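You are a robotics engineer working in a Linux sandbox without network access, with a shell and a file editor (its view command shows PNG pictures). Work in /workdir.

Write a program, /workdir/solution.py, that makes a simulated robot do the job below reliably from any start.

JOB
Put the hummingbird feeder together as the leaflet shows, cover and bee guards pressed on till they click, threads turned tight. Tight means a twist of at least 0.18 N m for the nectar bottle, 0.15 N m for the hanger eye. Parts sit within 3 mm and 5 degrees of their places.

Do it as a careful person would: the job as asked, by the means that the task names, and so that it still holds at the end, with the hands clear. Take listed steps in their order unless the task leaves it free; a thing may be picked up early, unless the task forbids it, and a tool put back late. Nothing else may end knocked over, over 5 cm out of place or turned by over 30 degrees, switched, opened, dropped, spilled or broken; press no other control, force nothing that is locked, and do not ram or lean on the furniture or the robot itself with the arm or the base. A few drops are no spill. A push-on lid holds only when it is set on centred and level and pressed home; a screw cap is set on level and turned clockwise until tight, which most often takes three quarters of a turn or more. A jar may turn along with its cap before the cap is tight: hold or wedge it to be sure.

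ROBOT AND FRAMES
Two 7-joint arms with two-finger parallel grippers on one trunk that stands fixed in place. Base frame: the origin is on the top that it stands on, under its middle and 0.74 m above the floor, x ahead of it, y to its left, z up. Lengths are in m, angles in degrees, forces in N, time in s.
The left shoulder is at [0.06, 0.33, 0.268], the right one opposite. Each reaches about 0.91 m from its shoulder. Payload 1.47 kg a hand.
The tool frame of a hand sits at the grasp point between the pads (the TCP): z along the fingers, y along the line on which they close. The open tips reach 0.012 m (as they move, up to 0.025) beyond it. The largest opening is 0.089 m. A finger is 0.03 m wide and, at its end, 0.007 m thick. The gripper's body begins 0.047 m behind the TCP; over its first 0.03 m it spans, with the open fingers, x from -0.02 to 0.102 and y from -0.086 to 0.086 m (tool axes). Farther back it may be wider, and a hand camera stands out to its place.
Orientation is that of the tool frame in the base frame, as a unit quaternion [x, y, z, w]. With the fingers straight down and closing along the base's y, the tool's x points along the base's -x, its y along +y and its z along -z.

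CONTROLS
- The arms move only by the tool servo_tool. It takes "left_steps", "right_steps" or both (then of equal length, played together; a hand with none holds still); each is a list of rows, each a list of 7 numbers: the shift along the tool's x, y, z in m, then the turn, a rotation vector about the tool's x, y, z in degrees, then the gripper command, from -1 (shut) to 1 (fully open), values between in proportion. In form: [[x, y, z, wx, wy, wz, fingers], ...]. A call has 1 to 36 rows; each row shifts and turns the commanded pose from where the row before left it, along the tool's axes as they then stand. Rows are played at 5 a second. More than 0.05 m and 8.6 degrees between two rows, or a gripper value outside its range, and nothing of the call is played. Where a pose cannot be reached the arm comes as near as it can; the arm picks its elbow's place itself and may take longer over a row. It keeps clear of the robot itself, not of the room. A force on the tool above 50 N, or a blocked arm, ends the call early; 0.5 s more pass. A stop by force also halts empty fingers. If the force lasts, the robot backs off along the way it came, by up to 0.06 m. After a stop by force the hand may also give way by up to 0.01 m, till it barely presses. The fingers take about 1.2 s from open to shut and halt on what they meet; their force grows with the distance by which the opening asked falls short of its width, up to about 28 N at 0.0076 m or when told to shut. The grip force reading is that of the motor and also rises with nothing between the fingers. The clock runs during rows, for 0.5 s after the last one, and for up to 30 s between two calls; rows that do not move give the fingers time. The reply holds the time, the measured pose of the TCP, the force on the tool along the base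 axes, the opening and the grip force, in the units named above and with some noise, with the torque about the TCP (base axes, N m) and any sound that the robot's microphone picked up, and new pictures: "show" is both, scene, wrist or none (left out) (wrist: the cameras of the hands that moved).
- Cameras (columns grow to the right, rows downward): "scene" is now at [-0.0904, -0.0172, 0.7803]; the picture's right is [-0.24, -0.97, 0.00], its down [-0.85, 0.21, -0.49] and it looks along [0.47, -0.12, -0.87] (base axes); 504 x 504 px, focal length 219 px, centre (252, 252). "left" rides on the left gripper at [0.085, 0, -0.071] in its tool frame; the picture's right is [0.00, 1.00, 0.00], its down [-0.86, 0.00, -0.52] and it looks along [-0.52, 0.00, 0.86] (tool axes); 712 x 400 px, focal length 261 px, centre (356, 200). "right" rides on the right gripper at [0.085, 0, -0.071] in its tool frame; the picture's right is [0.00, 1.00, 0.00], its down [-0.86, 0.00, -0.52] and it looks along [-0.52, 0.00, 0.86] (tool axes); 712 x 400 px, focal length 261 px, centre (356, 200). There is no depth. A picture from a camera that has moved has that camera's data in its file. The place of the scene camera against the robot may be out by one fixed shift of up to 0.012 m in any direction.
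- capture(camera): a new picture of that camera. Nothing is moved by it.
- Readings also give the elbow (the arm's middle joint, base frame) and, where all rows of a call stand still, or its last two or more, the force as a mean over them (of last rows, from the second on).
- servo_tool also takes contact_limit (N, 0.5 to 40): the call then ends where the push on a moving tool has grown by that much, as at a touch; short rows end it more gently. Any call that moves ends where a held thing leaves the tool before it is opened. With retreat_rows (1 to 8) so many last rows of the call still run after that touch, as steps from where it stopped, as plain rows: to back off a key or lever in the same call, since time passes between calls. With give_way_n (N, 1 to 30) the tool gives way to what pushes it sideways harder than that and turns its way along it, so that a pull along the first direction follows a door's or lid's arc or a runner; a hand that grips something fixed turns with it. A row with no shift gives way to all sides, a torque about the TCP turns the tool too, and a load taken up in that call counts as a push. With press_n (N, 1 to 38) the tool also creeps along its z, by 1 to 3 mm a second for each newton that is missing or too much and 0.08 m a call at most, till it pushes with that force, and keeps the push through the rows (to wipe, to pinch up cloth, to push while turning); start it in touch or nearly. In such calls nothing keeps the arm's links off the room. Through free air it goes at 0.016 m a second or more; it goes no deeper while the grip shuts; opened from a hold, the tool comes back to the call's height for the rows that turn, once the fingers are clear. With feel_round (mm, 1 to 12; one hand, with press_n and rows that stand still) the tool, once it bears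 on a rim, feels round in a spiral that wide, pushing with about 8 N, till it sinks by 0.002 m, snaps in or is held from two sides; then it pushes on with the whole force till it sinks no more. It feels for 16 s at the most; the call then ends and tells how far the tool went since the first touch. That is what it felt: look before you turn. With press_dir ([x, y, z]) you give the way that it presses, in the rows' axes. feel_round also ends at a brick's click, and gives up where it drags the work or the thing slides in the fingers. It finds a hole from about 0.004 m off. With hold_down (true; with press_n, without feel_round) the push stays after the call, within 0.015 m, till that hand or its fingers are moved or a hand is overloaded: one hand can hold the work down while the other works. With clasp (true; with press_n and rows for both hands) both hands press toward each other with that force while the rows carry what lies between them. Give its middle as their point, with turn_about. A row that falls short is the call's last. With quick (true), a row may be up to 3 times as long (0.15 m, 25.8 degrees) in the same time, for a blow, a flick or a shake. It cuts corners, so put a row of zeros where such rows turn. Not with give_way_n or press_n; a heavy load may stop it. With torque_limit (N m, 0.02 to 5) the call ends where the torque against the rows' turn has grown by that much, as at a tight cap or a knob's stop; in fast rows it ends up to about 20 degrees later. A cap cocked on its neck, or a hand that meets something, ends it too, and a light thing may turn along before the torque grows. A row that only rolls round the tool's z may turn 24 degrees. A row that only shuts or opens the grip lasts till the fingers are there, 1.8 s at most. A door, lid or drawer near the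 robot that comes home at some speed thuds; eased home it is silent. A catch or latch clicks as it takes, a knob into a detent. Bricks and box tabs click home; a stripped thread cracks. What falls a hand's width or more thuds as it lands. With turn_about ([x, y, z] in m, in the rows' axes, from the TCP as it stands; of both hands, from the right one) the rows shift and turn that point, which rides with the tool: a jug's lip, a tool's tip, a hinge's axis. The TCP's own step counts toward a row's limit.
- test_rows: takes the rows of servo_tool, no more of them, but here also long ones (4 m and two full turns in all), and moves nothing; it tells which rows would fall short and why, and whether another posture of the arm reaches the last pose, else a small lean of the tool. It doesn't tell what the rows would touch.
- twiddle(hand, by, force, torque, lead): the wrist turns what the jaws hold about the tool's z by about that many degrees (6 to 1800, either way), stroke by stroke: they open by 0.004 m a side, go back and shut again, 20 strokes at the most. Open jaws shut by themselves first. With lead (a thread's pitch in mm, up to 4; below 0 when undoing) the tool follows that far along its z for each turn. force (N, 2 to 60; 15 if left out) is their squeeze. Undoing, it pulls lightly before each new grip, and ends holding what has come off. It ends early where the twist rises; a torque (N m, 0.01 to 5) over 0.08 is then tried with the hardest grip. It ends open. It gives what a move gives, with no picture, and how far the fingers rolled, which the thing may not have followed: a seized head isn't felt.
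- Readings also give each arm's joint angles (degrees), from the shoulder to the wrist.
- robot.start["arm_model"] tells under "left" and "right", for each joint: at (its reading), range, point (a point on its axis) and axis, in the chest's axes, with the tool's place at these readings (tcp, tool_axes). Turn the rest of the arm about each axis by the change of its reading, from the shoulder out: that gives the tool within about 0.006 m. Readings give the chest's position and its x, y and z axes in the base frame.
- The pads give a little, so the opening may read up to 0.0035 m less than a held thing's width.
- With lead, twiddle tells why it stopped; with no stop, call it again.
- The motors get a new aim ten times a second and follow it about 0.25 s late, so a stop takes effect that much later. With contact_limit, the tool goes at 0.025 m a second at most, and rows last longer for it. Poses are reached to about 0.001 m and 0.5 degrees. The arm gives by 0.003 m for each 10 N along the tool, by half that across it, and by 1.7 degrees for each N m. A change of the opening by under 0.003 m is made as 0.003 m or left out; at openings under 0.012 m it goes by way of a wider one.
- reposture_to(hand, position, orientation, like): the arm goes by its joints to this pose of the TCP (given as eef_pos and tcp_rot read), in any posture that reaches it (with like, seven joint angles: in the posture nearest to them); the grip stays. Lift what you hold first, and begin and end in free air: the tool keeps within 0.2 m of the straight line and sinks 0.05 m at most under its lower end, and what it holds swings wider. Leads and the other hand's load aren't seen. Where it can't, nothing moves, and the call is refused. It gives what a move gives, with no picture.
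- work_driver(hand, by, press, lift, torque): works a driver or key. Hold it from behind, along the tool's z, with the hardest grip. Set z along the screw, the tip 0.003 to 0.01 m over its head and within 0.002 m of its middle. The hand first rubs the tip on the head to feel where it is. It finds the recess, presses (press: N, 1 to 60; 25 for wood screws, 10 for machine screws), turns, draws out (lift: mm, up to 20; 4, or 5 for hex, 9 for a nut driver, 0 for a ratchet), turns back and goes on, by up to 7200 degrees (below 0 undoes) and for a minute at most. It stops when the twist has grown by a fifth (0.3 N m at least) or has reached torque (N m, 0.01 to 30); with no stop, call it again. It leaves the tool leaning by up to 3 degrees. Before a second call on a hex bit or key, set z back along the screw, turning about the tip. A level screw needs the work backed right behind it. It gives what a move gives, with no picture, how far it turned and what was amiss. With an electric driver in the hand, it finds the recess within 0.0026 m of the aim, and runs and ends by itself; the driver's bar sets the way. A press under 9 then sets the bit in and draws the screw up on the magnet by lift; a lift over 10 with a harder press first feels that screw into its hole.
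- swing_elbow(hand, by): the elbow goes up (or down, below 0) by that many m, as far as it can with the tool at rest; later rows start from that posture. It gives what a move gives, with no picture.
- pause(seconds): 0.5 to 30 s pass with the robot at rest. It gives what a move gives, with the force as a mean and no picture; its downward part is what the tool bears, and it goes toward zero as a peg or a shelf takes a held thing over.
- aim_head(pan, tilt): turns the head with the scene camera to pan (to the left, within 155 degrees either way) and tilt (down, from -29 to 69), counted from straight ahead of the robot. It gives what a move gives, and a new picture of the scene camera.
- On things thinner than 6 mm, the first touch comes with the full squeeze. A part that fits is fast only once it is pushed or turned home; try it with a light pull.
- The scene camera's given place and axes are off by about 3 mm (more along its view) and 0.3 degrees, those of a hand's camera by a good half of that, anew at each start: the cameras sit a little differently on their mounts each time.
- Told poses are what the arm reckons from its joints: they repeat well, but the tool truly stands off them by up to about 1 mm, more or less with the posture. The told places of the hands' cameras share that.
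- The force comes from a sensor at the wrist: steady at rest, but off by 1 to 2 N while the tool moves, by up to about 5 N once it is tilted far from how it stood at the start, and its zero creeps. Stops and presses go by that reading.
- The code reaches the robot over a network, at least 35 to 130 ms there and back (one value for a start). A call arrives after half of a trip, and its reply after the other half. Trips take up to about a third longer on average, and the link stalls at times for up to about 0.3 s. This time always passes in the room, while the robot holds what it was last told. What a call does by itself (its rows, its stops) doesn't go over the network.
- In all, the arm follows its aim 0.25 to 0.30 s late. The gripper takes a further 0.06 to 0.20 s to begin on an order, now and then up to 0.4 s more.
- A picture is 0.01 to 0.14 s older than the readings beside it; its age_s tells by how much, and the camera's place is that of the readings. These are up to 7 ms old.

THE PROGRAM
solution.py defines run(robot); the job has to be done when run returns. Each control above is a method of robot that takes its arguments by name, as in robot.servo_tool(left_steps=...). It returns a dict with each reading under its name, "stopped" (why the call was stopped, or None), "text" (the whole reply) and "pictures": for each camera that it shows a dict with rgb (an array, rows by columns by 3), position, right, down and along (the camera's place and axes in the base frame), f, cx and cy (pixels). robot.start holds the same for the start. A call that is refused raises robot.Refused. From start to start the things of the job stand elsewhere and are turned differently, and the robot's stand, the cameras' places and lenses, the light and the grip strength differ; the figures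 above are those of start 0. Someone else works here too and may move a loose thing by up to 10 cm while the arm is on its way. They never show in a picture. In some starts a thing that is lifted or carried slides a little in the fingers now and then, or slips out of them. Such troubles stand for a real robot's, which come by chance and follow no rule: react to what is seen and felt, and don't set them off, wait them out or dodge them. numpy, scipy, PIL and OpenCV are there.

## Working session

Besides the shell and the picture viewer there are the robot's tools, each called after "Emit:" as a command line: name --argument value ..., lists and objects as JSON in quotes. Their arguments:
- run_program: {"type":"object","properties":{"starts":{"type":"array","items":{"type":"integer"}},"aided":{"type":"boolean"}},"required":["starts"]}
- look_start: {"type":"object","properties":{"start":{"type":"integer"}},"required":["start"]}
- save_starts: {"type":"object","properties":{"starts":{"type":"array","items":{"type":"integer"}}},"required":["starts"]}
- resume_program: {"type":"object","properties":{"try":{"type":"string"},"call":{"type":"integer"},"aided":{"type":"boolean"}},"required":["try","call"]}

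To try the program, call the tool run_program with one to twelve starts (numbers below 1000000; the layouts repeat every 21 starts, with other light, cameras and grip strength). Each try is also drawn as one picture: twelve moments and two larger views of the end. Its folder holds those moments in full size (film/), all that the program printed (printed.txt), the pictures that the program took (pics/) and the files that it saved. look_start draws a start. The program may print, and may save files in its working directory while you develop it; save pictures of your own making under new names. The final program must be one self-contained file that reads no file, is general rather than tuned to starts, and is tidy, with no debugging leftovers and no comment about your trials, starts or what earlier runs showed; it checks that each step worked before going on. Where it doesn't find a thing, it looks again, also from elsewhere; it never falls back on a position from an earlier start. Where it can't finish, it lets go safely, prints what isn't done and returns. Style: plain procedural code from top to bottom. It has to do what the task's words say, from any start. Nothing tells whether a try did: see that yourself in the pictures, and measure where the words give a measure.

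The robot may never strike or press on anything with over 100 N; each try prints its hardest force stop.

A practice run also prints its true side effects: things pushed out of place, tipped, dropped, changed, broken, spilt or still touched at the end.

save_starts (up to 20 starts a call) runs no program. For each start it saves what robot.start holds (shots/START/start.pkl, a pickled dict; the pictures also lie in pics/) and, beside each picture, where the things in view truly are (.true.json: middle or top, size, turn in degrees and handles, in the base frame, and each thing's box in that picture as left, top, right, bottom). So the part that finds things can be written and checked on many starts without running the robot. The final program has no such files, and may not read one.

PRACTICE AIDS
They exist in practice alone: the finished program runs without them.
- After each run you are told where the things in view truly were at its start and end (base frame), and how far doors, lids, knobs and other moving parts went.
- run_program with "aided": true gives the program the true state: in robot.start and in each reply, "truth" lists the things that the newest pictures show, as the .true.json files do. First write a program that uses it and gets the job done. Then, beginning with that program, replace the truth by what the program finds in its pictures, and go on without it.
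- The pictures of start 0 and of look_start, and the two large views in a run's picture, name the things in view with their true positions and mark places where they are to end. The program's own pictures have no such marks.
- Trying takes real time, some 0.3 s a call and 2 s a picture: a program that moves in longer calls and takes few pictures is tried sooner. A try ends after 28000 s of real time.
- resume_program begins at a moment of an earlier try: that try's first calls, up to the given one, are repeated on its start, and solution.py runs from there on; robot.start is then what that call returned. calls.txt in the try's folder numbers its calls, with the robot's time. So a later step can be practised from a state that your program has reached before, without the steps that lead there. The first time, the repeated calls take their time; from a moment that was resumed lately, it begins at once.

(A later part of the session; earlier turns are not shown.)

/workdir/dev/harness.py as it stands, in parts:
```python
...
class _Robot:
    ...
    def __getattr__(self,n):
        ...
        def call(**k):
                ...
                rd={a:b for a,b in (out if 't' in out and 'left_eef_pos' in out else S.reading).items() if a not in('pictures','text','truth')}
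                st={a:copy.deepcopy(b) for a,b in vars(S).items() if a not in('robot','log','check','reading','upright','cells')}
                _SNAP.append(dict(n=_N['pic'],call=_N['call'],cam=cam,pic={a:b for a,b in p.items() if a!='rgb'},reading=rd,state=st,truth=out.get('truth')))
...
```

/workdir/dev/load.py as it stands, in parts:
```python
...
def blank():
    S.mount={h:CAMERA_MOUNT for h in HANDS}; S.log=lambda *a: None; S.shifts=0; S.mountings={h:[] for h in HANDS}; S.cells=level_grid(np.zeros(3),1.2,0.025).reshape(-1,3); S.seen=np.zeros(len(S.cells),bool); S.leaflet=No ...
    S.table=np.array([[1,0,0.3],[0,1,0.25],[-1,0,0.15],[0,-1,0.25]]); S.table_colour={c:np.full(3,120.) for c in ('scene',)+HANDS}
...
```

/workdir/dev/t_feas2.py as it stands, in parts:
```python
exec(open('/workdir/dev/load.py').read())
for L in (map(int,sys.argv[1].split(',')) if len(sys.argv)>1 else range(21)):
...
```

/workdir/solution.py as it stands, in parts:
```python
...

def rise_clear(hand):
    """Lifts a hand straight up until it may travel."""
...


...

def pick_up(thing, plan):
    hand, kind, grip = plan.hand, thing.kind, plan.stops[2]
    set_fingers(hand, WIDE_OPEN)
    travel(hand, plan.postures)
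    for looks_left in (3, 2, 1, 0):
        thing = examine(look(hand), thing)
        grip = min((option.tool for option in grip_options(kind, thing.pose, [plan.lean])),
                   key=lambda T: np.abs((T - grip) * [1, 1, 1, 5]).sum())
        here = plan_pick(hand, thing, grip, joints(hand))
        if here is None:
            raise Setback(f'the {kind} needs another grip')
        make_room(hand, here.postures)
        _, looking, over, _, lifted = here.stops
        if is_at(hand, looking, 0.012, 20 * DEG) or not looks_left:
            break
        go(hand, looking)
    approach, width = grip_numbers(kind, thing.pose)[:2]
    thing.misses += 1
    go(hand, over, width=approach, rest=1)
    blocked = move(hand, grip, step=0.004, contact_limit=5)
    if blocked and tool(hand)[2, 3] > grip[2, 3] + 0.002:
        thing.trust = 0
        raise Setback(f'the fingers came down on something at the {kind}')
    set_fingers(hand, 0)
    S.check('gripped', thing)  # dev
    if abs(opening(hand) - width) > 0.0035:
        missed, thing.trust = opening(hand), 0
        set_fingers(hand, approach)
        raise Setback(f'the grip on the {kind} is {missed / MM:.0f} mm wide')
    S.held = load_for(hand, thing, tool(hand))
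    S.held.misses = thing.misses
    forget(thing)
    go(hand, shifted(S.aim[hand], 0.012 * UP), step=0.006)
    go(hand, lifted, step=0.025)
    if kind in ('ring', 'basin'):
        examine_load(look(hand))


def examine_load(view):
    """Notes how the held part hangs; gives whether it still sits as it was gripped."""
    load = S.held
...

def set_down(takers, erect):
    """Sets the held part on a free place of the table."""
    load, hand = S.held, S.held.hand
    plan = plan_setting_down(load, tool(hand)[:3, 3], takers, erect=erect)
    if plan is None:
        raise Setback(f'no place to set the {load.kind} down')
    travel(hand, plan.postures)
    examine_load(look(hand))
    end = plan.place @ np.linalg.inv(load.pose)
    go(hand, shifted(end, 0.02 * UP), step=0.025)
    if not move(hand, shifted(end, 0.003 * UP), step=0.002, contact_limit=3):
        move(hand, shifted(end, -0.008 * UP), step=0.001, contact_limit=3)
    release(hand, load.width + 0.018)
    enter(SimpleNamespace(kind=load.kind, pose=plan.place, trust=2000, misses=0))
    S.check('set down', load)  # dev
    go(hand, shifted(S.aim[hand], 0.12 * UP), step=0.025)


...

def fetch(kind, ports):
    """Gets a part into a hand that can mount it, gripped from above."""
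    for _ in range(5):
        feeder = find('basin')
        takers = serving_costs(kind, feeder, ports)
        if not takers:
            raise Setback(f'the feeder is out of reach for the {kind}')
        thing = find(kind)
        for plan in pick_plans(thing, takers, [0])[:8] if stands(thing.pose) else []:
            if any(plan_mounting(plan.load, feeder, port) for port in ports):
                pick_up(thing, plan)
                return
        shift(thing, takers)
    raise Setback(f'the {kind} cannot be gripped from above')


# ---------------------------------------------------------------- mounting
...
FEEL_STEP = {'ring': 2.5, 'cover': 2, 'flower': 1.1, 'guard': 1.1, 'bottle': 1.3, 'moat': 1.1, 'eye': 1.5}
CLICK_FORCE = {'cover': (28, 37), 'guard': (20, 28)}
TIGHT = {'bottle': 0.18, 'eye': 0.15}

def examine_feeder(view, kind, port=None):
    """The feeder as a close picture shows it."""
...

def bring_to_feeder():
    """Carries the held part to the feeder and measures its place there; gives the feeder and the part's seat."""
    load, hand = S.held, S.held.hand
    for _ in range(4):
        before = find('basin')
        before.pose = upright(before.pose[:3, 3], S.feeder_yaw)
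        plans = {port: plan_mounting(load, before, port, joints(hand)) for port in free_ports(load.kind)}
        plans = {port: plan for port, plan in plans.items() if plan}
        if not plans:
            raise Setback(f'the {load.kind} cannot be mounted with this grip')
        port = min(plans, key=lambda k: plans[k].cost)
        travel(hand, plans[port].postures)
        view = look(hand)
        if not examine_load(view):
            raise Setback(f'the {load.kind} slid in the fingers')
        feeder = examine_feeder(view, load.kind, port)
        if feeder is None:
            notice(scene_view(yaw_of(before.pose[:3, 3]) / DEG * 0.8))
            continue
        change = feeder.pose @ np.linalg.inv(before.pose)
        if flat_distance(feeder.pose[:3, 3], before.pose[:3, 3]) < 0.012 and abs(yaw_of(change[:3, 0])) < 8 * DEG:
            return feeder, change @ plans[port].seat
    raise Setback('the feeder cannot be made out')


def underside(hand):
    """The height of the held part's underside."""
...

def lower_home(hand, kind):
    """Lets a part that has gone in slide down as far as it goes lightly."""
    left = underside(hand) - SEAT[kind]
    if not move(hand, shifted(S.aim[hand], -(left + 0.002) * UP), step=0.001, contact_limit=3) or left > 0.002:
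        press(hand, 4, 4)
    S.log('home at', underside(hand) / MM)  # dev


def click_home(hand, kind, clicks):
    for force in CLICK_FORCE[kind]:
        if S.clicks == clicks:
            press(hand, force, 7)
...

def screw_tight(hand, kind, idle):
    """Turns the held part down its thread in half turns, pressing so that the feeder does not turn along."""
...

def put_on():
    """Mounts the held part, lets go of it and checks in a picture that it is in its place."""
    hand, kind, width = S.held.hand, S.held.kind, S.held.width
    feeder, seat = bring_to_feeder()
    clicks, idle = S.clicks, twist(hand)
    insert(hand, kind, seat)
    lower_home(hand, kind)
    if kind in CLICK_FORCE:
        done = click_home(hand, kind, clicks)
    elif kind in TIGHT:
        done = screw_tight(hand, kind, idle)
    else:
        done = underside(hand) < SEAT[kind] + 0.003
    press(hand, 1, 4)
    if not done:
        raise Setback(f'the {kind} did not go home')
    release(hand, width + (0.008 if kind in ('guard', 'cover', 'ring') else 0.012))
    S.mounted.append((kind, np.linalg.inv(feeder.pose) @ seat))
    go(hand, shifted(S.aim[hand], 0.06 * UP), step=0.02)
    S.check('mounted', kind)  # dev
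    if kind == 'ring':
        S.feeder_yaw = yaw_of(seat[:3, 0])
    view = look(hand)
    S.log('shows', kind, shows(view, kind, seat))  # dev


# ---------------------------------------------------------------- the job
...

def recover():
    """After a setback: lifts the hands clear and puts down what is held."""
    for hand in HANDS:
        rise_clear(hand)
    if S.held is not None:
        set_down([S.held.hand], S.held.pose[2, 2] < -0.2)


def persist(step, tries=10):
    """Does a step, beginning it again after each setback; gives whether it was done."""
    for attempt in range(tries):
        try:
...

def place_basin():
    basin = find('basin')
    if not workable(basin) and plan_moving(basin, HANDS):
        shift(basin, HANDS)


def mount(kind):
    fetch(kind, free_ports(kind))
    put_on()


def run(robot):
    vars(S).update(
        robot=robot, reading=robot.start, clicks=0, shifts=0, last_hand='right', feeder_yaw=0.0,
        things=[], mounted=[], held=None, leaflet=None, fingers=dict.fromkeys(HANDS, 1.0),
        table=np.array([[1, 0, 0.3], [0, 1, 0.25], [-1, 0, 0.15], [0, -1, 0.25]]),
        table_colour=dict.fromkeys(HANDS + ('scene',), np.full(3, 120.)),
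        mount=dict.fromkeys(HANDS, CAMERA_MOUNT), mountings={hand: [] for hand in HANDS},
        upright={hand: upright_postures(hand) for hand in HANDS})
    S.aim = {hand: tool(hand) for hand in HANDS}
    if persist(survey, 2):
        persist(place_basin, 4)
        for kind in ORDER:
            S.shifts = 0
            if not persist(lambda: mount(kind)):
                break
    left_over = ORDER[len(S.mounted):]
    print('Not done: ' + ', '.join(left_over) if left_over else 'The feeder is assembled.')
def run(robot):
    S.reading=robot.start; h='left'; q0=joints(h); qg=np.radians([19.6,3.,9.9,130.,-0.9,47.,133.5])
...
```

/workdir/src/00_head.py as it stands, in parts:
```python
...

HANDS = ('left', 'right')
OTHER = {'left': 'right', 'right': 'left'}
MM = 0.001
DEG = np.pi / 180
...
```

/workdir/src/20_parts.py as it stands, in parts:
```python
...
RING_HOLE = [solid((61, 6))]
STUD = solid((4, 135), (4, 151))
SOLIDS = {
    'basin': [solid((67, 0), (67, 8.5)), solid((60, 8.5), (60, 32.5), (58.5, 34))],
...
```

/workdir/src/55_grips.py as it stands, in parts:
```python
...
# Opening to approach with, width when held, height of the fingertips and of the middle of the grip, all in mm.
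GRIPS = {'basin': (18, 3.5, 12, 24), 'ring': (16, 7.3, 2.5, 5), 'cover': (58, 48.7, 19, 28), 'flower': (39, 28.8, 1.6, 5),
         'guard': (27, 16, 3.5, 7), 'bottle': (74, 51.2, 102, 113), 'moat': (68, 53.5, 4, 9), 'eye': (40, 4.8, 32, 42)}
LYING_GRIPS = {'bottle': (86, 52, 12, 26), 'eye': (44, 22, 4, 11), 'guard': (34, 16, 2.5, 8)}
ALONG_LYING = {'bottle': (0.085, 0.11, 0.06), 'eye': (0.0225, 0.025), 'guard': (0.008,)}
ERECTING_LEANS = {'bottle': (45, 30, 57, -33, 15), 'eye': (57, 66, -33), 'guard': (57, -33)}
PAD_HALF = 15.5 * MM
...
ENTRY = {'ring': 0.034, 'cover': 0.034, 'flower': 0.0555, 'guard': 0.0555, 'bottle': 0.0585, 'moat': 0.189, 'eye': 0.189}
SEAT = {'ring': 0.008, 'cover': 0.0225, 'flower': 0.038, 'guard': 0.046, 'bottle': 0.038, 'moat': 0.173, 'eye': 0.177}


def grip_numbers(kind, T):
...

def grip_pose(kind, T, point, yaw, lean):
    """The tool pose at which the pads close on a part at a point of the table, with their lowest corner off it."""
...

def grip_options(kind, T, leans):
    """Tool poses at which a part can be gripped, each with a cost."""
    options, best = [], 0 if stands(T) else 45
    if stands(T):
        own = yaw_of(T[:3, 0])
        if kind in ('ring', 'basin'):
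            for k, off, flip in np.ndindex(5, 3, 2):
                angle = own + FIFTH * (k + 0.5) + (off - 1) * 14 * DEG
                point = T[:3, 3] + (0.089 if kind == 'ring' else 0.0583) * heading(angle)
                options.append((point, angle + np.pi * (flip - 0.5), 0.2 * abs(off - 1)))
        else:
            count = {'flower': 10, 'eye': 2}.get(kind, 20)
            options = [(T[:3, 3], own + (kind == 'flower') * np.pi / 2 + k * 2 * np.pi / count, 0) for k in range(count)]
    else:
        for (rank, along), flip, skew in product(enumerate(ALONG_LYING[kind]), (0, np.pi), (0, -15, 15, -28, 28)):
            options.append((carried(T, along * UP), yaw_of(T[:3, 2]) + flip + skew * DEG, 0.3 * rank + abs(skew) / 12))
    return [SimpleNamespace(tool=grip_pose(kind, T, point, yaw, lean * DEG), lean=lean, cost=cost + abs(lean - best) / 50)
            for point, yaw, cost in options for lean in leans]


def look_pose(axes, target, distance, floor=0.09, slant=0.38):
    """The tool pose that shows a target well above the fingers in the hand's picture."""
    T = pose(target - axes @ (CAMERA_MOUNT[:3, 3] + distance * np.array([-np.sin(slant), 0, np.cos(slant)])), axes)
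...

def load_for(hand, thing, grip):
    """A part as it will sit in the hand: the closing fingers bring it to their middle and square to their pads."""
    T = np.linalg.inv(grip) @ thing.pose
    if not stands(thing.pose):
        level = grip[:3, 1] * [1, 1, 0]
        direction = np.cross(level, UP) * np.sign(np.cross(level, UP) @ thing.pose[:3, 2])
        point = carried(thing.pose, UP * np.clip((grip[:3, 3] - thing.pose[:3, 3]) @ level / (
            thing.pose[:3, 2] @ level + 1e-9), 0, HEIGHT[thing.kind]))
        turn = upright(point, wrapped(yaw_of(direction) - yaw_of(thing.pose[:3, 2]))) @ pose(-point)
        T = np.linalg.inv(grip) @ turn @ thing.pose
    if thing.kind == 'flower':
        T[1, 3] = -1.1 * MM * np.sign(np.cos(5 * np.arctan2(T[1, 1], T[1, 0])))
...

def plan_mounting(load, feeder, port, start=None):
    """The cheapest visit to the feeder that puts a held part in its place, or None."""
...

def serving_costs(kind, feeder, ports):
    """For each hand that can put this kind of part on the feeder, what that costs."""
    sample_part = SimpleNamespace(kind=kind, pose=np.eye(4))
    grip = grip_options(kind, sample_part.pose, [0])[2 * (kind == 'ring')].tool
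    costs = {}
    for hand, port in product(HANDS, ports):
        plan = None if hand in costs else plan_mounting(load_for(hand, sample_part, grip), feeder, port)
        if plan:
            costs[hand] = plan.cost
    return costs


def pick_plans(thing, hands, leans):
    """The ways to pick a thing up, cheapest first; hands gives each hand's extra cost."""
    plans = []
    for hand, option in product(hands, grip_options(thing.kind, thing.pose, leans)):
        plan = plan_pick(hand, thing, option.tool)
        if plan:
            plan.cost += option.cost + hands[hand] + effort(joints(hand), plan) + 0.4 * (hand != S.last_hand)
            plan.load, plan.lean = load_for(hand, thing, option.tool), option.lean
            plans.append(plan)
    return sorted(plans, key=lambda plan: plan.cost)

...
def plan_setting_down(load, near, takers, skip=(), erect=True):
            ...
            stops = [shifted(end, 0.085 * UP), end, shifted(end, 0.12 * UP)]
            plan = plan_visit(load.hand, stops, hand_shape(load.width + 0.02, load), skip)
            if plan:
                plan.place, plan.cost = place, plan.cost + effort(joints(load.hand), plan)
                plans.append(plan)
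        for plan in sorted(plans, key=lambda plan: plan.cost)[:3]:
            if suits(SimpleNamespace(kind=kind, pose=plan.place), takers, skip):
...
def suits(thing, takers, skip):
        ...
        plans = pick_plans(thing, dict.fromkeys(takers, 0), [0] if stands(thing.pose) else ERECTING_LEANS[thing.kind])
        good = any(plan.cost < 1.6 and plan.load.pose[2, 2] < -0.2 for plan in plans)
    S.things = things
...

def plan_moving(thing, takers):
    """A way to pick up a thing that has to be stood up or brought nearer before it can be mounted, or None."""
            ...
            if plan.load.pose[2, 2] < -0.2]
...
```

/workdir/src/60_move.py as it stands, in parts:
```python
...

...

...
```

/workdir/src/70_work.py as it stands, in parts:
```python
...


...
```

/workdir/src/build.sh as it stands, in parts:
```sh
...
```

```bash
cd /workdir; python - <<'EOF'
import sys; sys.path.insert(0,'dev')
from ed import *
rep("STUD = solid((4, 135), (4, 151))\n","")
rep("""GRIPS = {'basin': (18, 3.5, 12, 24), 'ring': (16, 7.3, 2.5, 5), 'cover': (58, 48.7, 19, 28), 'flower': (39, 28.8, 1.6, 5),
         'guard': (27, 16, 3.5, 7), 'bottle': (74, 51.2, 102, 113), 'moat': (68, 53.5, 4, 9), 'eye': (40, 4.8, 32, 42)}""",
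"""GRIPS = {'basin': (18, 3.5, 12, 24), 'ring': (16, 7.3, 2.5, 5), 'cover': (56, 48.7, 25, 31),
         'flower': (39, 28.8, 1.6, 5), 'guard': (27, 16, 3.5, 7), 'bottle': (74, 51.2, 102, 113),
         'moat': (68, 53.5, 4, 9), 'eye': (40, 4.8, 32, 42)}""")
rep("""ERECTING_LEANS =""","""BANKS = {'bottle': (0, -12, 12, -22, 22), 'eye': (0, -12, 12), 'guard': (0,)}
ERECTING_LEANS =""")
fn('grip_pose','''
def grip_pose(kind, T, point, yaw, lean, bank):
    """The tool pose at which the pads close on a part at a point of the table, with their lowest corner off it.

    The tool leans about the line on which it closes, and banks about the axis of a part that lies on its side."""
    _, width, tips, middle = grip_numbers(kind, T)
    if bank:
        tips = max(tips, middle - (middle - 0.002 - (width / 2 + 0.007) * abs(np.sin(bank))) / np.cos(bank))
    R, side, pivot = tool_axes(yaw, lean), np.sign(lean), np.r_[point[:2], middle]
    ahead = min((middle - tips) / np.tan(2 * abs(lean) + 1e-9), PAD_HALF * np.cos(lean))
    corner = (tips - middle) * UP - side * ahead * heading(yaw)
    banked = pose(pivot, Rotation.from_rotvec(bank * heading(yaw)).as_matrix())
    return banked @ pose(corner - R @ [-side * PAD_HALF, 0, tip_reach(width)], R)
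''')
fn('grip_options','''
def grip_options(kind, T, leans):
    """Tool poses at which a part can be gripped, each with a cost."""
    own, ways = yaw_of(T[:3, 0]), []
    if not stands(T):
        for (rank, along), flip, bank in product(enumerate(ALONG_LYING[kind]), (0, np.pi), BANKS[kind]):
            ways.append((carried(T, along * UP), yaw_of(T[:3, 2]) + flip, bank * DEG, 0.3 * rank + abs(bank) / 25))
    elif kind in ('ring', 'basin'):
        for k, off, side in product(range(5), (0, -14, 14), (-90, 90)):
            angle = own + FIFTH * (k + 0.5) + off * DEG
            point = T[:3, 3] + (0.089 if kind == 'ring' else 0.0583) * heading(angle)
            ways.append((point, angle + side * DEG, 0, abs(off) / 70))
    elif kind in ('cover', 'flower'):
        for k, side in product(range(5), (-90, 90)):
            point = T[:3, 3] - (kind == 'cover') * 0.8 * MM * heading(own + k * FIFTH)
            ways.append((point, own + k * FIFTH + side * DEG, 0, 0))
    else:
        ways = [(T[:3, 3], own + turn * DEG, 0, 0) for turn in range(0, 360, 180 if kind == 'eye' else 18)]
    return [SimpleNamespace(tool=grip_pose(kind, T, point, yaw, lean * DEG, bank), lean=lean,
                            cost=cost + abs(lean - (0 if stands(T) else 45)) / 50)
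            for point, yaw, bank, cost in ways for lean in leans]
''')
fn('load_for','''
def load_for(hand, thing, grip):
    """A part as it will sit in the hand, once the closing fingers have brought it to their middle."""
    T = np.linalg.inv(grip) @ thing.pose
    if thing.kind == 'flower':
        T[1, 3] = -1.1 * MM * np.sign(np.cos(5 * np.arctan2(T[1, 1], T[1, 0])))
    else:
        T[1, 3] = np.sign(T[1, 3]) * {'ring': 0.087, 'basin': 0.0575}.get(thing.kind, 0)
    opened, width = grip_numbers(thing.kind, thing.pose)[:2]
    return SimpleNamespace(hand=hand, kind=thing.kind, pose=T, width=width, opened=opened)
''')
fn('plan_mounting','''
def mounting_plans(load, feeder, port):
    """The visits to the feeder that put a held part in its place."""
    for seat in seat_options(load.kind, feeder.pose, port):
        end = seat @ np.linalg.inv(load.pose)
        if load.kind in ('flower', 'guard') and abs(end[:3, 1] @ (seat - feeder.pose)[:3, 3]) > 0.37 * PORT_CIRCLE:
            continue
        for look in feeder_look(load, feeder, seat):
            stops = [look, shifted(end, (ENTRY[load.kind] - SEAT[load.kind] + 0.03) * UP), end]
            if load.kind in TIGHT:
                stops += [end @ upright([0, 0, 0], turn * DEG) for turn in (110, 215)]
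            plan = plan_visit(load.hand, stops, hand_shape(load.opened, load), [feeder])
            if plan:
                plan.seat, plan.port = seat, port
                yield plan
''')
fn('effort','''
def preference(plan):
    """A plan's cost with the way to it; chance has a share that grows with each setback, so that other plans get tried."""
    way = np.abs(plan.postures[0] - joints(plan.hand)).max()
    return plan.cost + 0.1 * way + 0.3 * (plan.hand != S.last_hand) + 0.4 * S.setbacks * S.random.random()
''')
fn('serving_costs','''
def serving_costs(kind, feeder, ports):
    """For each hand that can put this kind of part on the feeder, what that costs."""
    part = SimpleNamespace(kind=kind, pose=np.eye(4))
    grips = [option.tool for option in grip_options(kind, part.pose, [0])[:2 if kind == 'ring' else 1]]
    costs = {}
    for hand, port, grip in product(HANDS, ports, grips):
        if costs.get(hand, 9) > 1:
            for plan in mounting_plans(load_for(hand, part, grip), feeder, port):
                costs[hand] = min(plan.cost, costs.get(hand, 9))
    return costs
''')
fn('pick_plans','''
def pick_plans(thing, hands, leans):
    """The ways to pick a thing up; hands gives each hand's extra cost."""
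    for hand, option in product(hands, grip_options(thing.kind, thing.pose, leans)):
        plan = plan_pick(hand, thing, option.tool)
        if plan:
            plan.cost += option.cost + hands[hand]
            plan.load, plan.lean = load_for(hand, thing, option.tool), option.lean
            yield plan
''')
rep("""            plan = plan_visit(load.hand, stops, hand_shape(load.width + 0.02, load), skip)
            if plan:
                plan.place, plan.cost = place, plan.cost + effort(joints(load.hand), plan)
                plans.append(plan)
        for plan in sorted(plans, key=lambda plan: plan.cost)[:3]:""","""            plan = plan_visit(load.hand, stops, hand_shape(load.opened, load), skip)
            if plan:
                plan.place = place
                plans.append(plan)
        for plan in sorted(plans, key=preference)[:3]:""")
rep("good = any(plan.cost < 1.6 and","good = any(plan.cost < 1.3 and")
fn('plan_moving','''
def plan_moving(thing, takers):
    """A way to pick up a thing that has to be stood up or brought nearer before it can be mounted, or None."""
    leans = (0, 15, 30, 45, 58, 70, -18, -33) if stands(thing.pose) else (45, 57, 66, 30, 15, 0, -33)
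    ways, tried = [], set()
    for plan in pick_plans(thing, {hand: 0.2 * (hand not in takers) for hand in HANDS}, leans):
        if plan.load.pose[2, 2] < -0.2:
            ways.append((preference(plan) + 3 * max(plan.load.pose[2, 2] + 0.7, 0), plan, True))
        if not stands(thing.pose):
            ways.append((preference(plan) + 2 + S.shifts, plan, False))
    for _, plan, erect in sorted(ways, key=lambda way: way[0]):
        manner = plan.hand, erect, round(plan.load.pose[2, 2], 1), round(plan.load.pose[0, 2], 1)
        if manner not in tried:
            tried.add(manner)
            if plan_setting_down(plan.load, thing.pose[:3, 3], takers, [thing], erect):
                plan.erect = erect
                return plan
    return None
''')
rep("TIGHT = {'bottle': 0.18, 'eye': 0.15}\n","")
rep("""SEAT = {'ring': 0.008, 'cover': 0.0225, 'flower': 0.038, 'guard': 0.046, 'bottle': 0.038, 'moat': 0.173, 'eye': 0.177}
""","""SEAT = {'ring': 0.008, 'cover': 0.0225, 'flower': 0.038, 'guard': 0.046, 'bottle': 0.038, 'moat': 0.173, 'eye': 0.177}
TIGHT = {'bottle': 0.18, 'eye': 0.15}
""")

# ---- survey
fn('survey','''
def go_to_lookout(hand, roll):
    """Takes a hand high up near where it is, with its wrist rolled so; gives whether there was a straight way."""
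    places = link_frames(hand, S.upright[hand])[0][:, 7]
    high = (places[:, 2] > 0.4) & (flat_distance(places, SHOULDER[hand]) < 0.4)
    nearest = np.argsort(np.linalg.norm(places[high] - tool(hand)[:3, 3], axis=1))[:6]
    others = standing_spheres(OTHER[hand], joints(OTHER[hand]))
    for q in with_rolls(S.upright[hand][high][nearest], [roll]):
        ends = np.array([joints(hand), q])
        room = gaps_of(hand, q, shape_now(hand), travelling=True, others=others)
        if room.min() > 0 and way_tester(hand, ends, False)(*ends)[1]:
            follow(hand, ends)
            return True
    return False


def survey():
    """Finds the table, the leaflet and the parts in sight, from the head and from both hands held high."""
    taken = [(camera, S.robot.start, picture) for camera, picture in S.robot.start['pictures'].items()]

    def take(camera, pan=0):
        picture = scene_picture(pan) if camera == 'scene' else hand_picture(camera)
        taken.append((camera, S.reading, picture))

    def views(cameras):
        latest, found = S.reading, []
        for camera, reading, picture in taken:
            S.reading = reading
            found += [read_view(camera, picture)] if camera in cameras else []
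        S.reading = latest
        return found

    for pan in (110, -110, 0):
        take('scene', pan)
    S.table = find_table(views(['scene']))
    for hand in HANDS:
        move(hand, raised(S.aim[hand], min(0.41, S.aim[hand][2, 3] + 0.17)), WIDE_OPEN)
        take(hand)
    take('scene')
    S.leaflet = find_leaflet(views(CAMERAS))
    for hand in HANDS:
        for roll in np.copysign(DEG, joints(hand)[6]) * np.array([130, 20, -90]):
            if go_to_lookout(hand, roll):
                take(hand)
    take('scene')
    S.leaflet = None
    S.table = find_table(views(CAMERAS))
    S.leaflet = find_leaflet(views(CAMERAS))
    S.cells = level_grid(np.zeros(3), 1.2, 0.025).reshape(-1, 3)
    S.cells = S.cells[inside_table(S.cells) > 0.01]
    S.seen = np.zeros(len(S.cells), bool)
    for view in views(HANDS):
        calibrate(view.camera, view)
    for view in views(CAMERAS):
        notice(view)
''')
fn('hand_view','''
def hand_picture(hand):
    move(hand, rest=1)
    return S.robot.capture(camera=hand)['pictures'][hand]
''')
fn('scene_view','''
def scene_picture(pan):
    command('aim_head', pan=float(pan), tilt=60)
    return S.reading['pictures']['scene']
''')
fn('look','''
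def look(camera, pan=0):
    """Takes a picture with a hand's camera or, at a pan in degrees, with the head's, and notes what it shows."""
    picture = scene_picture(pan) if camera == 'scene' else hand_picture(camera)
    if camera in HANDS and opening(camera) > WIDE_OPEN - 0.4 * MM and len(S.mountings[camera]) < 12:
        calibrate(camera, read_view(camera, picture))
    view = read_view(camera, picture)
    notice(view)
    return view
''')
rep("HANDS = ('left', 'right')\n","HANDS = ('left', 'right')\nCAMERAS = HANDS + ('scene',)\n")
fn('search','''
def lookouts():
    """Free postures above the table, each with its hand and with the cells of the table that its camera would show."""
    found = []
    for hand in HANDS:
        postures = with_rolls(S.upright[hand], np.array([-140, -50, 50, 140]) * DEG)
        postures = postures[link_frames(hand, postures)[0][:, 7, 2] > 0.25]
        for q in postures[clearance(hand, postures, hand_shape(WIDE_OPEN), travelling=True) > 0.01]:
            camera = SimpleNamespace(pose=tool_at(hand, q) @ CAMERA_MOUNT, f=261, centre=np.array([356, 200]))
            found.append((hand, q, in_plain_sight(camera, S.cells)))
    return [lookout for lookout in found if load_of(lookout[0]) is None]


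def search(kind):
    """Looks over the table from more and more places until a part of this kind turns up."""
    wanted = np.where(S.seen, 1., 4.) * S.random.uniform(0.2, 1, len(S.seen))
    for pan in (0, 110, -110):
        wanted[look('scene', pan).cells] *= 0.3
        if known(kind):
            return
    places = lookouts()
    for _ in range(14):
        hand, q, cells = max(places, key=lambda p: p[2] @ wanted / (3 + np.abs(p[1] - joints(p[0])).max()))
        wanted[cells] *= 0.4
        try:
            if load_of(hand) is None:
                set_fingers(hand, WIDE_OPEN)
            travel(hand, q[None])
        except Setback:
            continue
        for camera in (hand, 'scene'):
            wanted[look(camera).cells] *= 0.3
        if known(kind):
            return
    raise Setback(f'the {kind} is nowhere to be seen')
''')
rep("""            if load_of(hand) is None:
                set_fingers(hand, WIDE_OPEN)
""","""            set_fingers(hand, WIDE_OPEN)
""")
EOF
```

```text
(no output)
```

```bash
cd /workdir; python - <<'EOF'
import sys; sys.path.insert(0,'dev')
from ed import *
rep("""            follow(hand, ends)
            return True
    return False
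""","""            try:
                follow(hand, ends)
            except Setback:
                rise_clear(hand)
            return True
    return False
""")
fn('pick_up','''
def pick_up(thing, plan):
    hand, kind, grip = plan.hand, thing.kind, plan.stops[2]
    set_fingers(hand, WIDE_OPEN)
    travel(hand, plan.postures)
    for looks_left in (3, 2, 1, 0):
        before, thing = thing, examine(look(hand), thing)
        if stands(thing.pose) != stands(before.pose):
            raise Setback(f'the {kind} lies otherwise than it seemed')
        expected = shifted(grip, middle_of(kind, thing.pose) - middle_of(kind, before.pose))
        grips = sorted((option.tool for option in grip_options(kind, thing.pose, [plan.lean])),
                       key=lambda T: np.abs((T - expected) * [1, 1, 1, 5]).sum())
        here = next(filter(None, (plan_pick(hand, thing, T, joints(hand)) for T in grips[:3])), None)
        if here is None:
            raise Setback(f'the {kind} needs another grip')
        make_room(hand, here.postures)
        _, looking, over, grip, lifted = here.stops
        if is_at(hand, looking, 0.012, 20 * DEG) or not looks_left:
            break
        go(hand, looking)
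    load = load_for(hand, thing, grip)
    thing.misses += 1
    go(hand, over, width=load.opened, rest=1)
    blocked = move(hand, grip, step=0.004, contact_limit=5)
    if blocked and tool(hand)[2, 3] > grip[2, 3] + 0.002:
        thing.trust = 0
        raise Setback(f'the fingers came down on something at the {kind}')
    set_fingers(hand, 0)
    S.check('gripped', thing)  # dev
    if abs(opening(hand) - load.width) > min(0.0035, 0.5 * load.width):
        missed, thing.trust = opening(hand), 0
        set_fingers(hand, load.opened)
        raise Setback(f'the grip on the {kind} is {missed / MM:.0f} mm wide')
    S.held = load_for(hand, thing, tool(hand))
    forget(thing)
    go(hand, shifted(S.aim[hand], 0.012 * UP), step=0.006)
    go(hand, lifted, step=0.025)
    if kind in ('ring', 'basin'):
        examine_load(look(hand))
''')
fn('release','''
def release():
    load, S.held = S.held, None
    set_fingers(load.hand, load.opened)


def lower_and_release(end):
    """Lowers the held part until the table takes it, at about this pose of the tool, and lifts the hand away."""
    hand = S.held.hand
    if not move(hand, shifted(end, 0.004 * UP), step=0.002, contact_limit=3):
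        move(hand, shifted(end, -0.01 * UP), step=0.001, contact_limit=3)
    release()
    move(hand, shifted(S.aim[hand], 0.12 * UP), step=0.025)
''')
fn('set_down','''
def set_down(takers, erect):
    """Sets the held part on a free place of the table."""
    load, hand = S.held, S.held.hand
    plan = plan_setting_down(load, tool(hand)[:3, 3], takers, erect=erect)
    if plan is None:
        raise Setback(f'no place to set the {load.kind} down')
    travel(hand, plan.postures)
    examine_load(look(hand))
    end = plan.place @ np.linalg.inv(load.pose)
    go(hand, shifted(end, 0.025 * UP), step=0.025)
    lower_and_release(end)
    enter(SimpleNamespace(kind=load.kind, pose=plan.place, trust=2000, misses=0))
    S.check('set down', load)  # dev
''')
fn('fetch','''
def fetch(kind, ports):
    """Gets a part into a hand that can mount it, gripped from above."""
    for _ in range(5):
        feeder = find('basin')
        takers = serving_costs(kind, feeder, ports)
        if not takers:
            raise Setback(f'the feeder is out of reach for the {kind}')
        thing = find(kind)
        for plan in sorted(pick_plans(thing, takers, [0]), key=preference)[:10] if stands(thing.pose) else []:
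            if any(any(mounting_plans(plan.load, feeder, port)) for port in ports):
                pick_up(thing, plan)
                return
        shift(thing, takers)
    raise Setback(f'the {kind} cannot be gripped from above')
''')
fn('examine_feeder','''
def turned_to_match(view, T):
    """Of the five ways in which the feeder may be turned, the one in which the picture shows the parts on its ports."""
    turns = [T @ upright([0, 0, 0], k * FIFTH) for k in range(5)]
    scores = [sum(shows(view, kind, turned @ place) for kind, place in S.mounted if kind in ('flower', 'guard'))
              for turned in turns]
    return turns[np.argmax(np.array(scores) + [0.45, 0, 0, 0, 0])]


def examine_feeder(view, kind, port=None):
    """The feeder as a close picture shows it, or None."""
    feeder = find('basin')
    for T in [feeder.pose] + [new.pose for new in view.sightings if new.kind == 'basin']:
        T = measure_feeder(view, upright(T[:3, 3], S.feeder_yaw), kind, port)
        if T is not None:
            T = turned_to_match(view, T) if kind in ('flower', 'guard') else T
            S.feeder_yaw = yaw_of(T[:3, 0])
            for other in known('basin'):
                forget(other)
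            S.check('feeder', T)  # dev
            return replace(feeder, T)
    feeder.misses, feeder.trust = feeder.misses + 1, 0
    return None
''')
fn('bring_to_feeder','''
def bring_to_feeder():
    """Carries the held part to the feeder and measures its place there; gives the feeder and the part's seat."""
    load, hand = S.held, S.held.hand
    for _ in range(4):
        before = find('basin')
        before.pose = upright(before.pose[:3, 3], S.feeder_yaw)
        plans = [plan for port in free_ports(load.kind) for plan in mounting_plans(load, before, port)]
        if not plans:
            raise Setback(f'the {load.kind} cannot be mounted with this grip')
        plan = min(plans, key=preference)
        travel(hand, plan.postures)
        view = look(hand)
        if not examine_load(view):
            raise Setback(f'the {load.kind} slid in the fingers')
        feeder = examine_feeder(view, load.kind, plan.port)
        if feeder is None:
            look('scene', yaw_of(before.pose[:3, 3]) / DEG * 0.8)
            continue
        if not S.mounted and flat_distance(feeder.pose[:3, 3], S.site) > 0.03 and not workable(feeder):
            raise Setback('the basin has been moved to an awkward place')
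        change = feeder.pose @ np.linalg.inv(before.pose)
        if flat_distance(feeder.pose[:3, 3], before.pose[:3, 3]) < 0.012 and abs(yaw_of(change[:3, 0])) < 8 * DEG:
            return feeder, change @ plan.seat
    raise Setback('the feeder cannot be made out')
''')
fn('lower_home','''
def lower_home(hand, kind):
    """Lets a part that has gone in slide down as far as it goes lightly; gives whether that is where it should."""
    left = underside(hand) - SEAT[kind]
    if not move(hand, shifted(S.aim[hand], -(left + 0.002) * UP), step=0.001, contact_limit=3) or left > 0.002:
        press(hand, 4, 4)
    if underside(hand) > SEAT[kind] + LAST_WAY[kind] + 0.003:
        press(hand, 12, 5)
    S.log('home at', underside(hand) / MM)  # dev
    return -0.006 < underside(hand) - SEAT[kind] < LAST_WAY[kind] + 0.003
''')
rep("CLICK_FORCE = {","""LAST_WAY = {'ring': 0.001, 'cover': 0.006, 'flower': 0, 'guard': 0.003, 'bottle': 0.009, 'moat': 0, 'eye': 0.004}
CLICK_FORCE = {""")
fn('screw_tight','''
def tighten(hand, kind, idle):
    """Turns on by small steps under a firm push; gives whether the twist has come well above the one asked for."""
    reached = 0
    for force in (25,) * 7 + (36,) * 5:
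        roll(hand, 3, rest=3, press_n=force)
        reached = max(reached, twist(hand) - idle)
        S.log('tighten', force, twist(hand) - idle, underside(hand) / MM)  # dev
        if reached > 1.5 * TIGHT[kind]:
            break
    return reached > 1.15 * TIGHT[kind]


def screw_tight(hand, kind, idle):
    """Turns the held part down its thread in half turns, pressing so that the feeder does not turn along."""
    load, start = S.held, tool(hand)
    for stroke in range(14):
        stopped = any(roll(hand, 90, turn=12 * DEG, press_n=8, torque_limit=0.08) for _ in range(2))
        S.log('stroke', stopped, underside(hand) / MM, twist(hand) - idle, joints(hand) / DEG)  # dev
        cocked = stopped and stroke == 0
        if stopped and not cocked and tighten(hand, kind, idle):
            return True
        press(hand, 1, 2)
        if not cocked:
            release()
        turned = yaw_of((start[:3, :3].T @ S.aim[hand][:3, :3])[:, 0]) / DEG
        roll(hand, -(wrapped(turned - 90, 360) + 90) / 2, turn=22 * DEG)
        move(hand, pose(S.aim[hand][:3, 3], start[:3, :3]), turn=22 * DEG)
        if cocked:
            raise Setback(f'the {kind} is cocked on its thread')
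        set_fingers(hand, 0)
        S.held = load
        check_hold(hand)
    return False
''')
fn('put_on','''
def put_on():
    """Mounts the held part, lets go of it and checks in a picture that it is in its place."""
    hand, kind = S.held.hand, S.held.kind
    feeder, seat = bring_to_feeder()
    clicks, idle = S.clicks, twist(hand)
    insert(hand, kind, seat)
    home = lower_home(hand, kind) or S.clicks > clicks
    if home and kind in CLICK_FORCE:
        home = click_home(hand, kind, clicks)
    if home and kind in TIGHT and not screw_tight(hand, kind, idle):
        S.faults.append(f'tightening the {kind}')
    press(hand, 1, 4)
    if not home:
        move(hand, shifted(S.aim[hand], 0.05 * UP), step=0.005)
        raise Setback(f'the {kind} did not go home')
    release()
    move(hand, shifted(S.aim[hand], 0.06 * UP), step=0.02)
    S.mounted.append((kind, np.linalg.inv(feeder.pose) @ seat))
    S.check('mounted', kind)  # dev
    shown = shows(look(hand), kind, seat)
    S.log('shows', kind, shown)  # dev
    if shown < (0.2 if kind == 'ring' else 0.5):
        S.mounted.pop()
        raise Setback(f'the {kind} is not in its place')
''')
fn('recover','''
def recover():
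    """After a setback: lifts the hands clear, puts down what is held and looks at what is under the hand."""
    for hand in HANDS:
        rise_clear(hand)
    if S.held is not None:
        set_down([S.held.hand], S.held.pose[2, 2] < -0.2)
    else:
        set_fingers(S.last_hand, WIDE_OPEN)
        look(S.last_hand)
''')
fn('persist','''
def persist(step, tries):
    """Does a step, beginning it again after each setback; gives whether it was done."""
    S.shifts = 0
    for S.setbacks in range(tries):
        try:
            if S.setbacks:
                recover()
            step()
            return True
        except (Setback, S.robot.Refused) as trouble:
            print(f'Setback: {trouble}.')
    return False
''')
fn('place_basin','''
def place_basin():
    """Brings the basin to where every step can be done on it, unless it stands there already."""
    basin = find('basin')
    if flat_distance(basin.pose[:3, 3], S.site) > 0.03:
        if S.setbacks < 5 and not workable(basin) and plan_moving(basin, HANDS):
            shift(basin, HANDS)
        S.site = find('basin').pose[:3, 3]
''')
fn('mount','''
def mount(kind):
    if not S.mounted:
        place_basin()
    fetch(kind, free_ports(kind))
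    put_on()


def let_go():
    """Leaves both hands empty and well clear of the work."""
    if S.held is not None:
        persist(recover, 3)
    if S.held is not None:
        hand = S.held.hand
        lowest = carried(tool(hand) @ S.held.pose, np.vstack(SOLIDS[S.held.kind]))[:, 2].min()
        persist(lambda: lower_and_release(shifted(tool(hand), -lowest * UP)), 1)
    for hand in HANDS:
        rise_clear(hand, 0.05)
''')
fn('rise_clear','''
def rise_clear(hand, spare=0.0):
    """Lifts a hand straight up until it is high enough over the table and the things on it to travel."""
    for _ in range(6):
        _, _, floor, things = gaps_of(hand, joints(hand), shape_now(hand), travelling=True)[0, :4]
        if min(floor, things) > spare - 0.005 or tool(hand)[2, 3] > 0.36:
            return
        move(hand, shifted(S.aim[hand], 0.04 * UP), step=0.02)
''')
fn('run','''
def run(robot):
    vars(S).update(
        robot=robot, reading=robot.start, random=np.random.default_rng(0), clicks=0, shifts=0, setbacks=0,
        things=[], mounted=[], faults=[], held=None, site=np.full(3, np.inf), feeder_yaw=0.0, leaflet=None,
        last_hand='right', fingers=dict.fromkeys(HANDS, 1.0), upright={hand: upright_postures(hand) for hand in HANDS},
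        table=np.array([[1, 0, 0.3], [0, 1, 0.25], [-1, 0, 0.15], [0, -1, 0.25]]),
        table_colour=dict.fromkeys(CAMERAS, np.full(3, 120.)),
        mount=dict.fromkeys(HANDS, CAMERA_MOUNT), mountings={hand: [] for hand in HANDS})
    S.aim = {hand: tool(hand) for hand in HANDS}
    survey()
    for kind in ORDER:
        if not persist(lambda: mount(kind), 12):
            break
    let_go()
    left_over = S.faults + ORDER[len(S.mounted):]
    print('Not done: ' + ', '.join(left_over) if left_over else 'The feeder is assembled.')
''')
rep("'robot','log','check','reading','upright','cells'","'robot','log','check','reading','upright','cells','random'")
s=open('dev/load.py').read()
s=s.replace("S.shifts=0;","S.shifts=0; S.setbacks=0; S.random=np.random.default_rng(0); S.last_hand='right';"); open('dev/load.py','w').write(s)
EOF
src/build.sh dev; python -m pyflakes solution.py 2>&1 | head
```

```text
2091 solution.py
python3.13: No module named pyflakes
```

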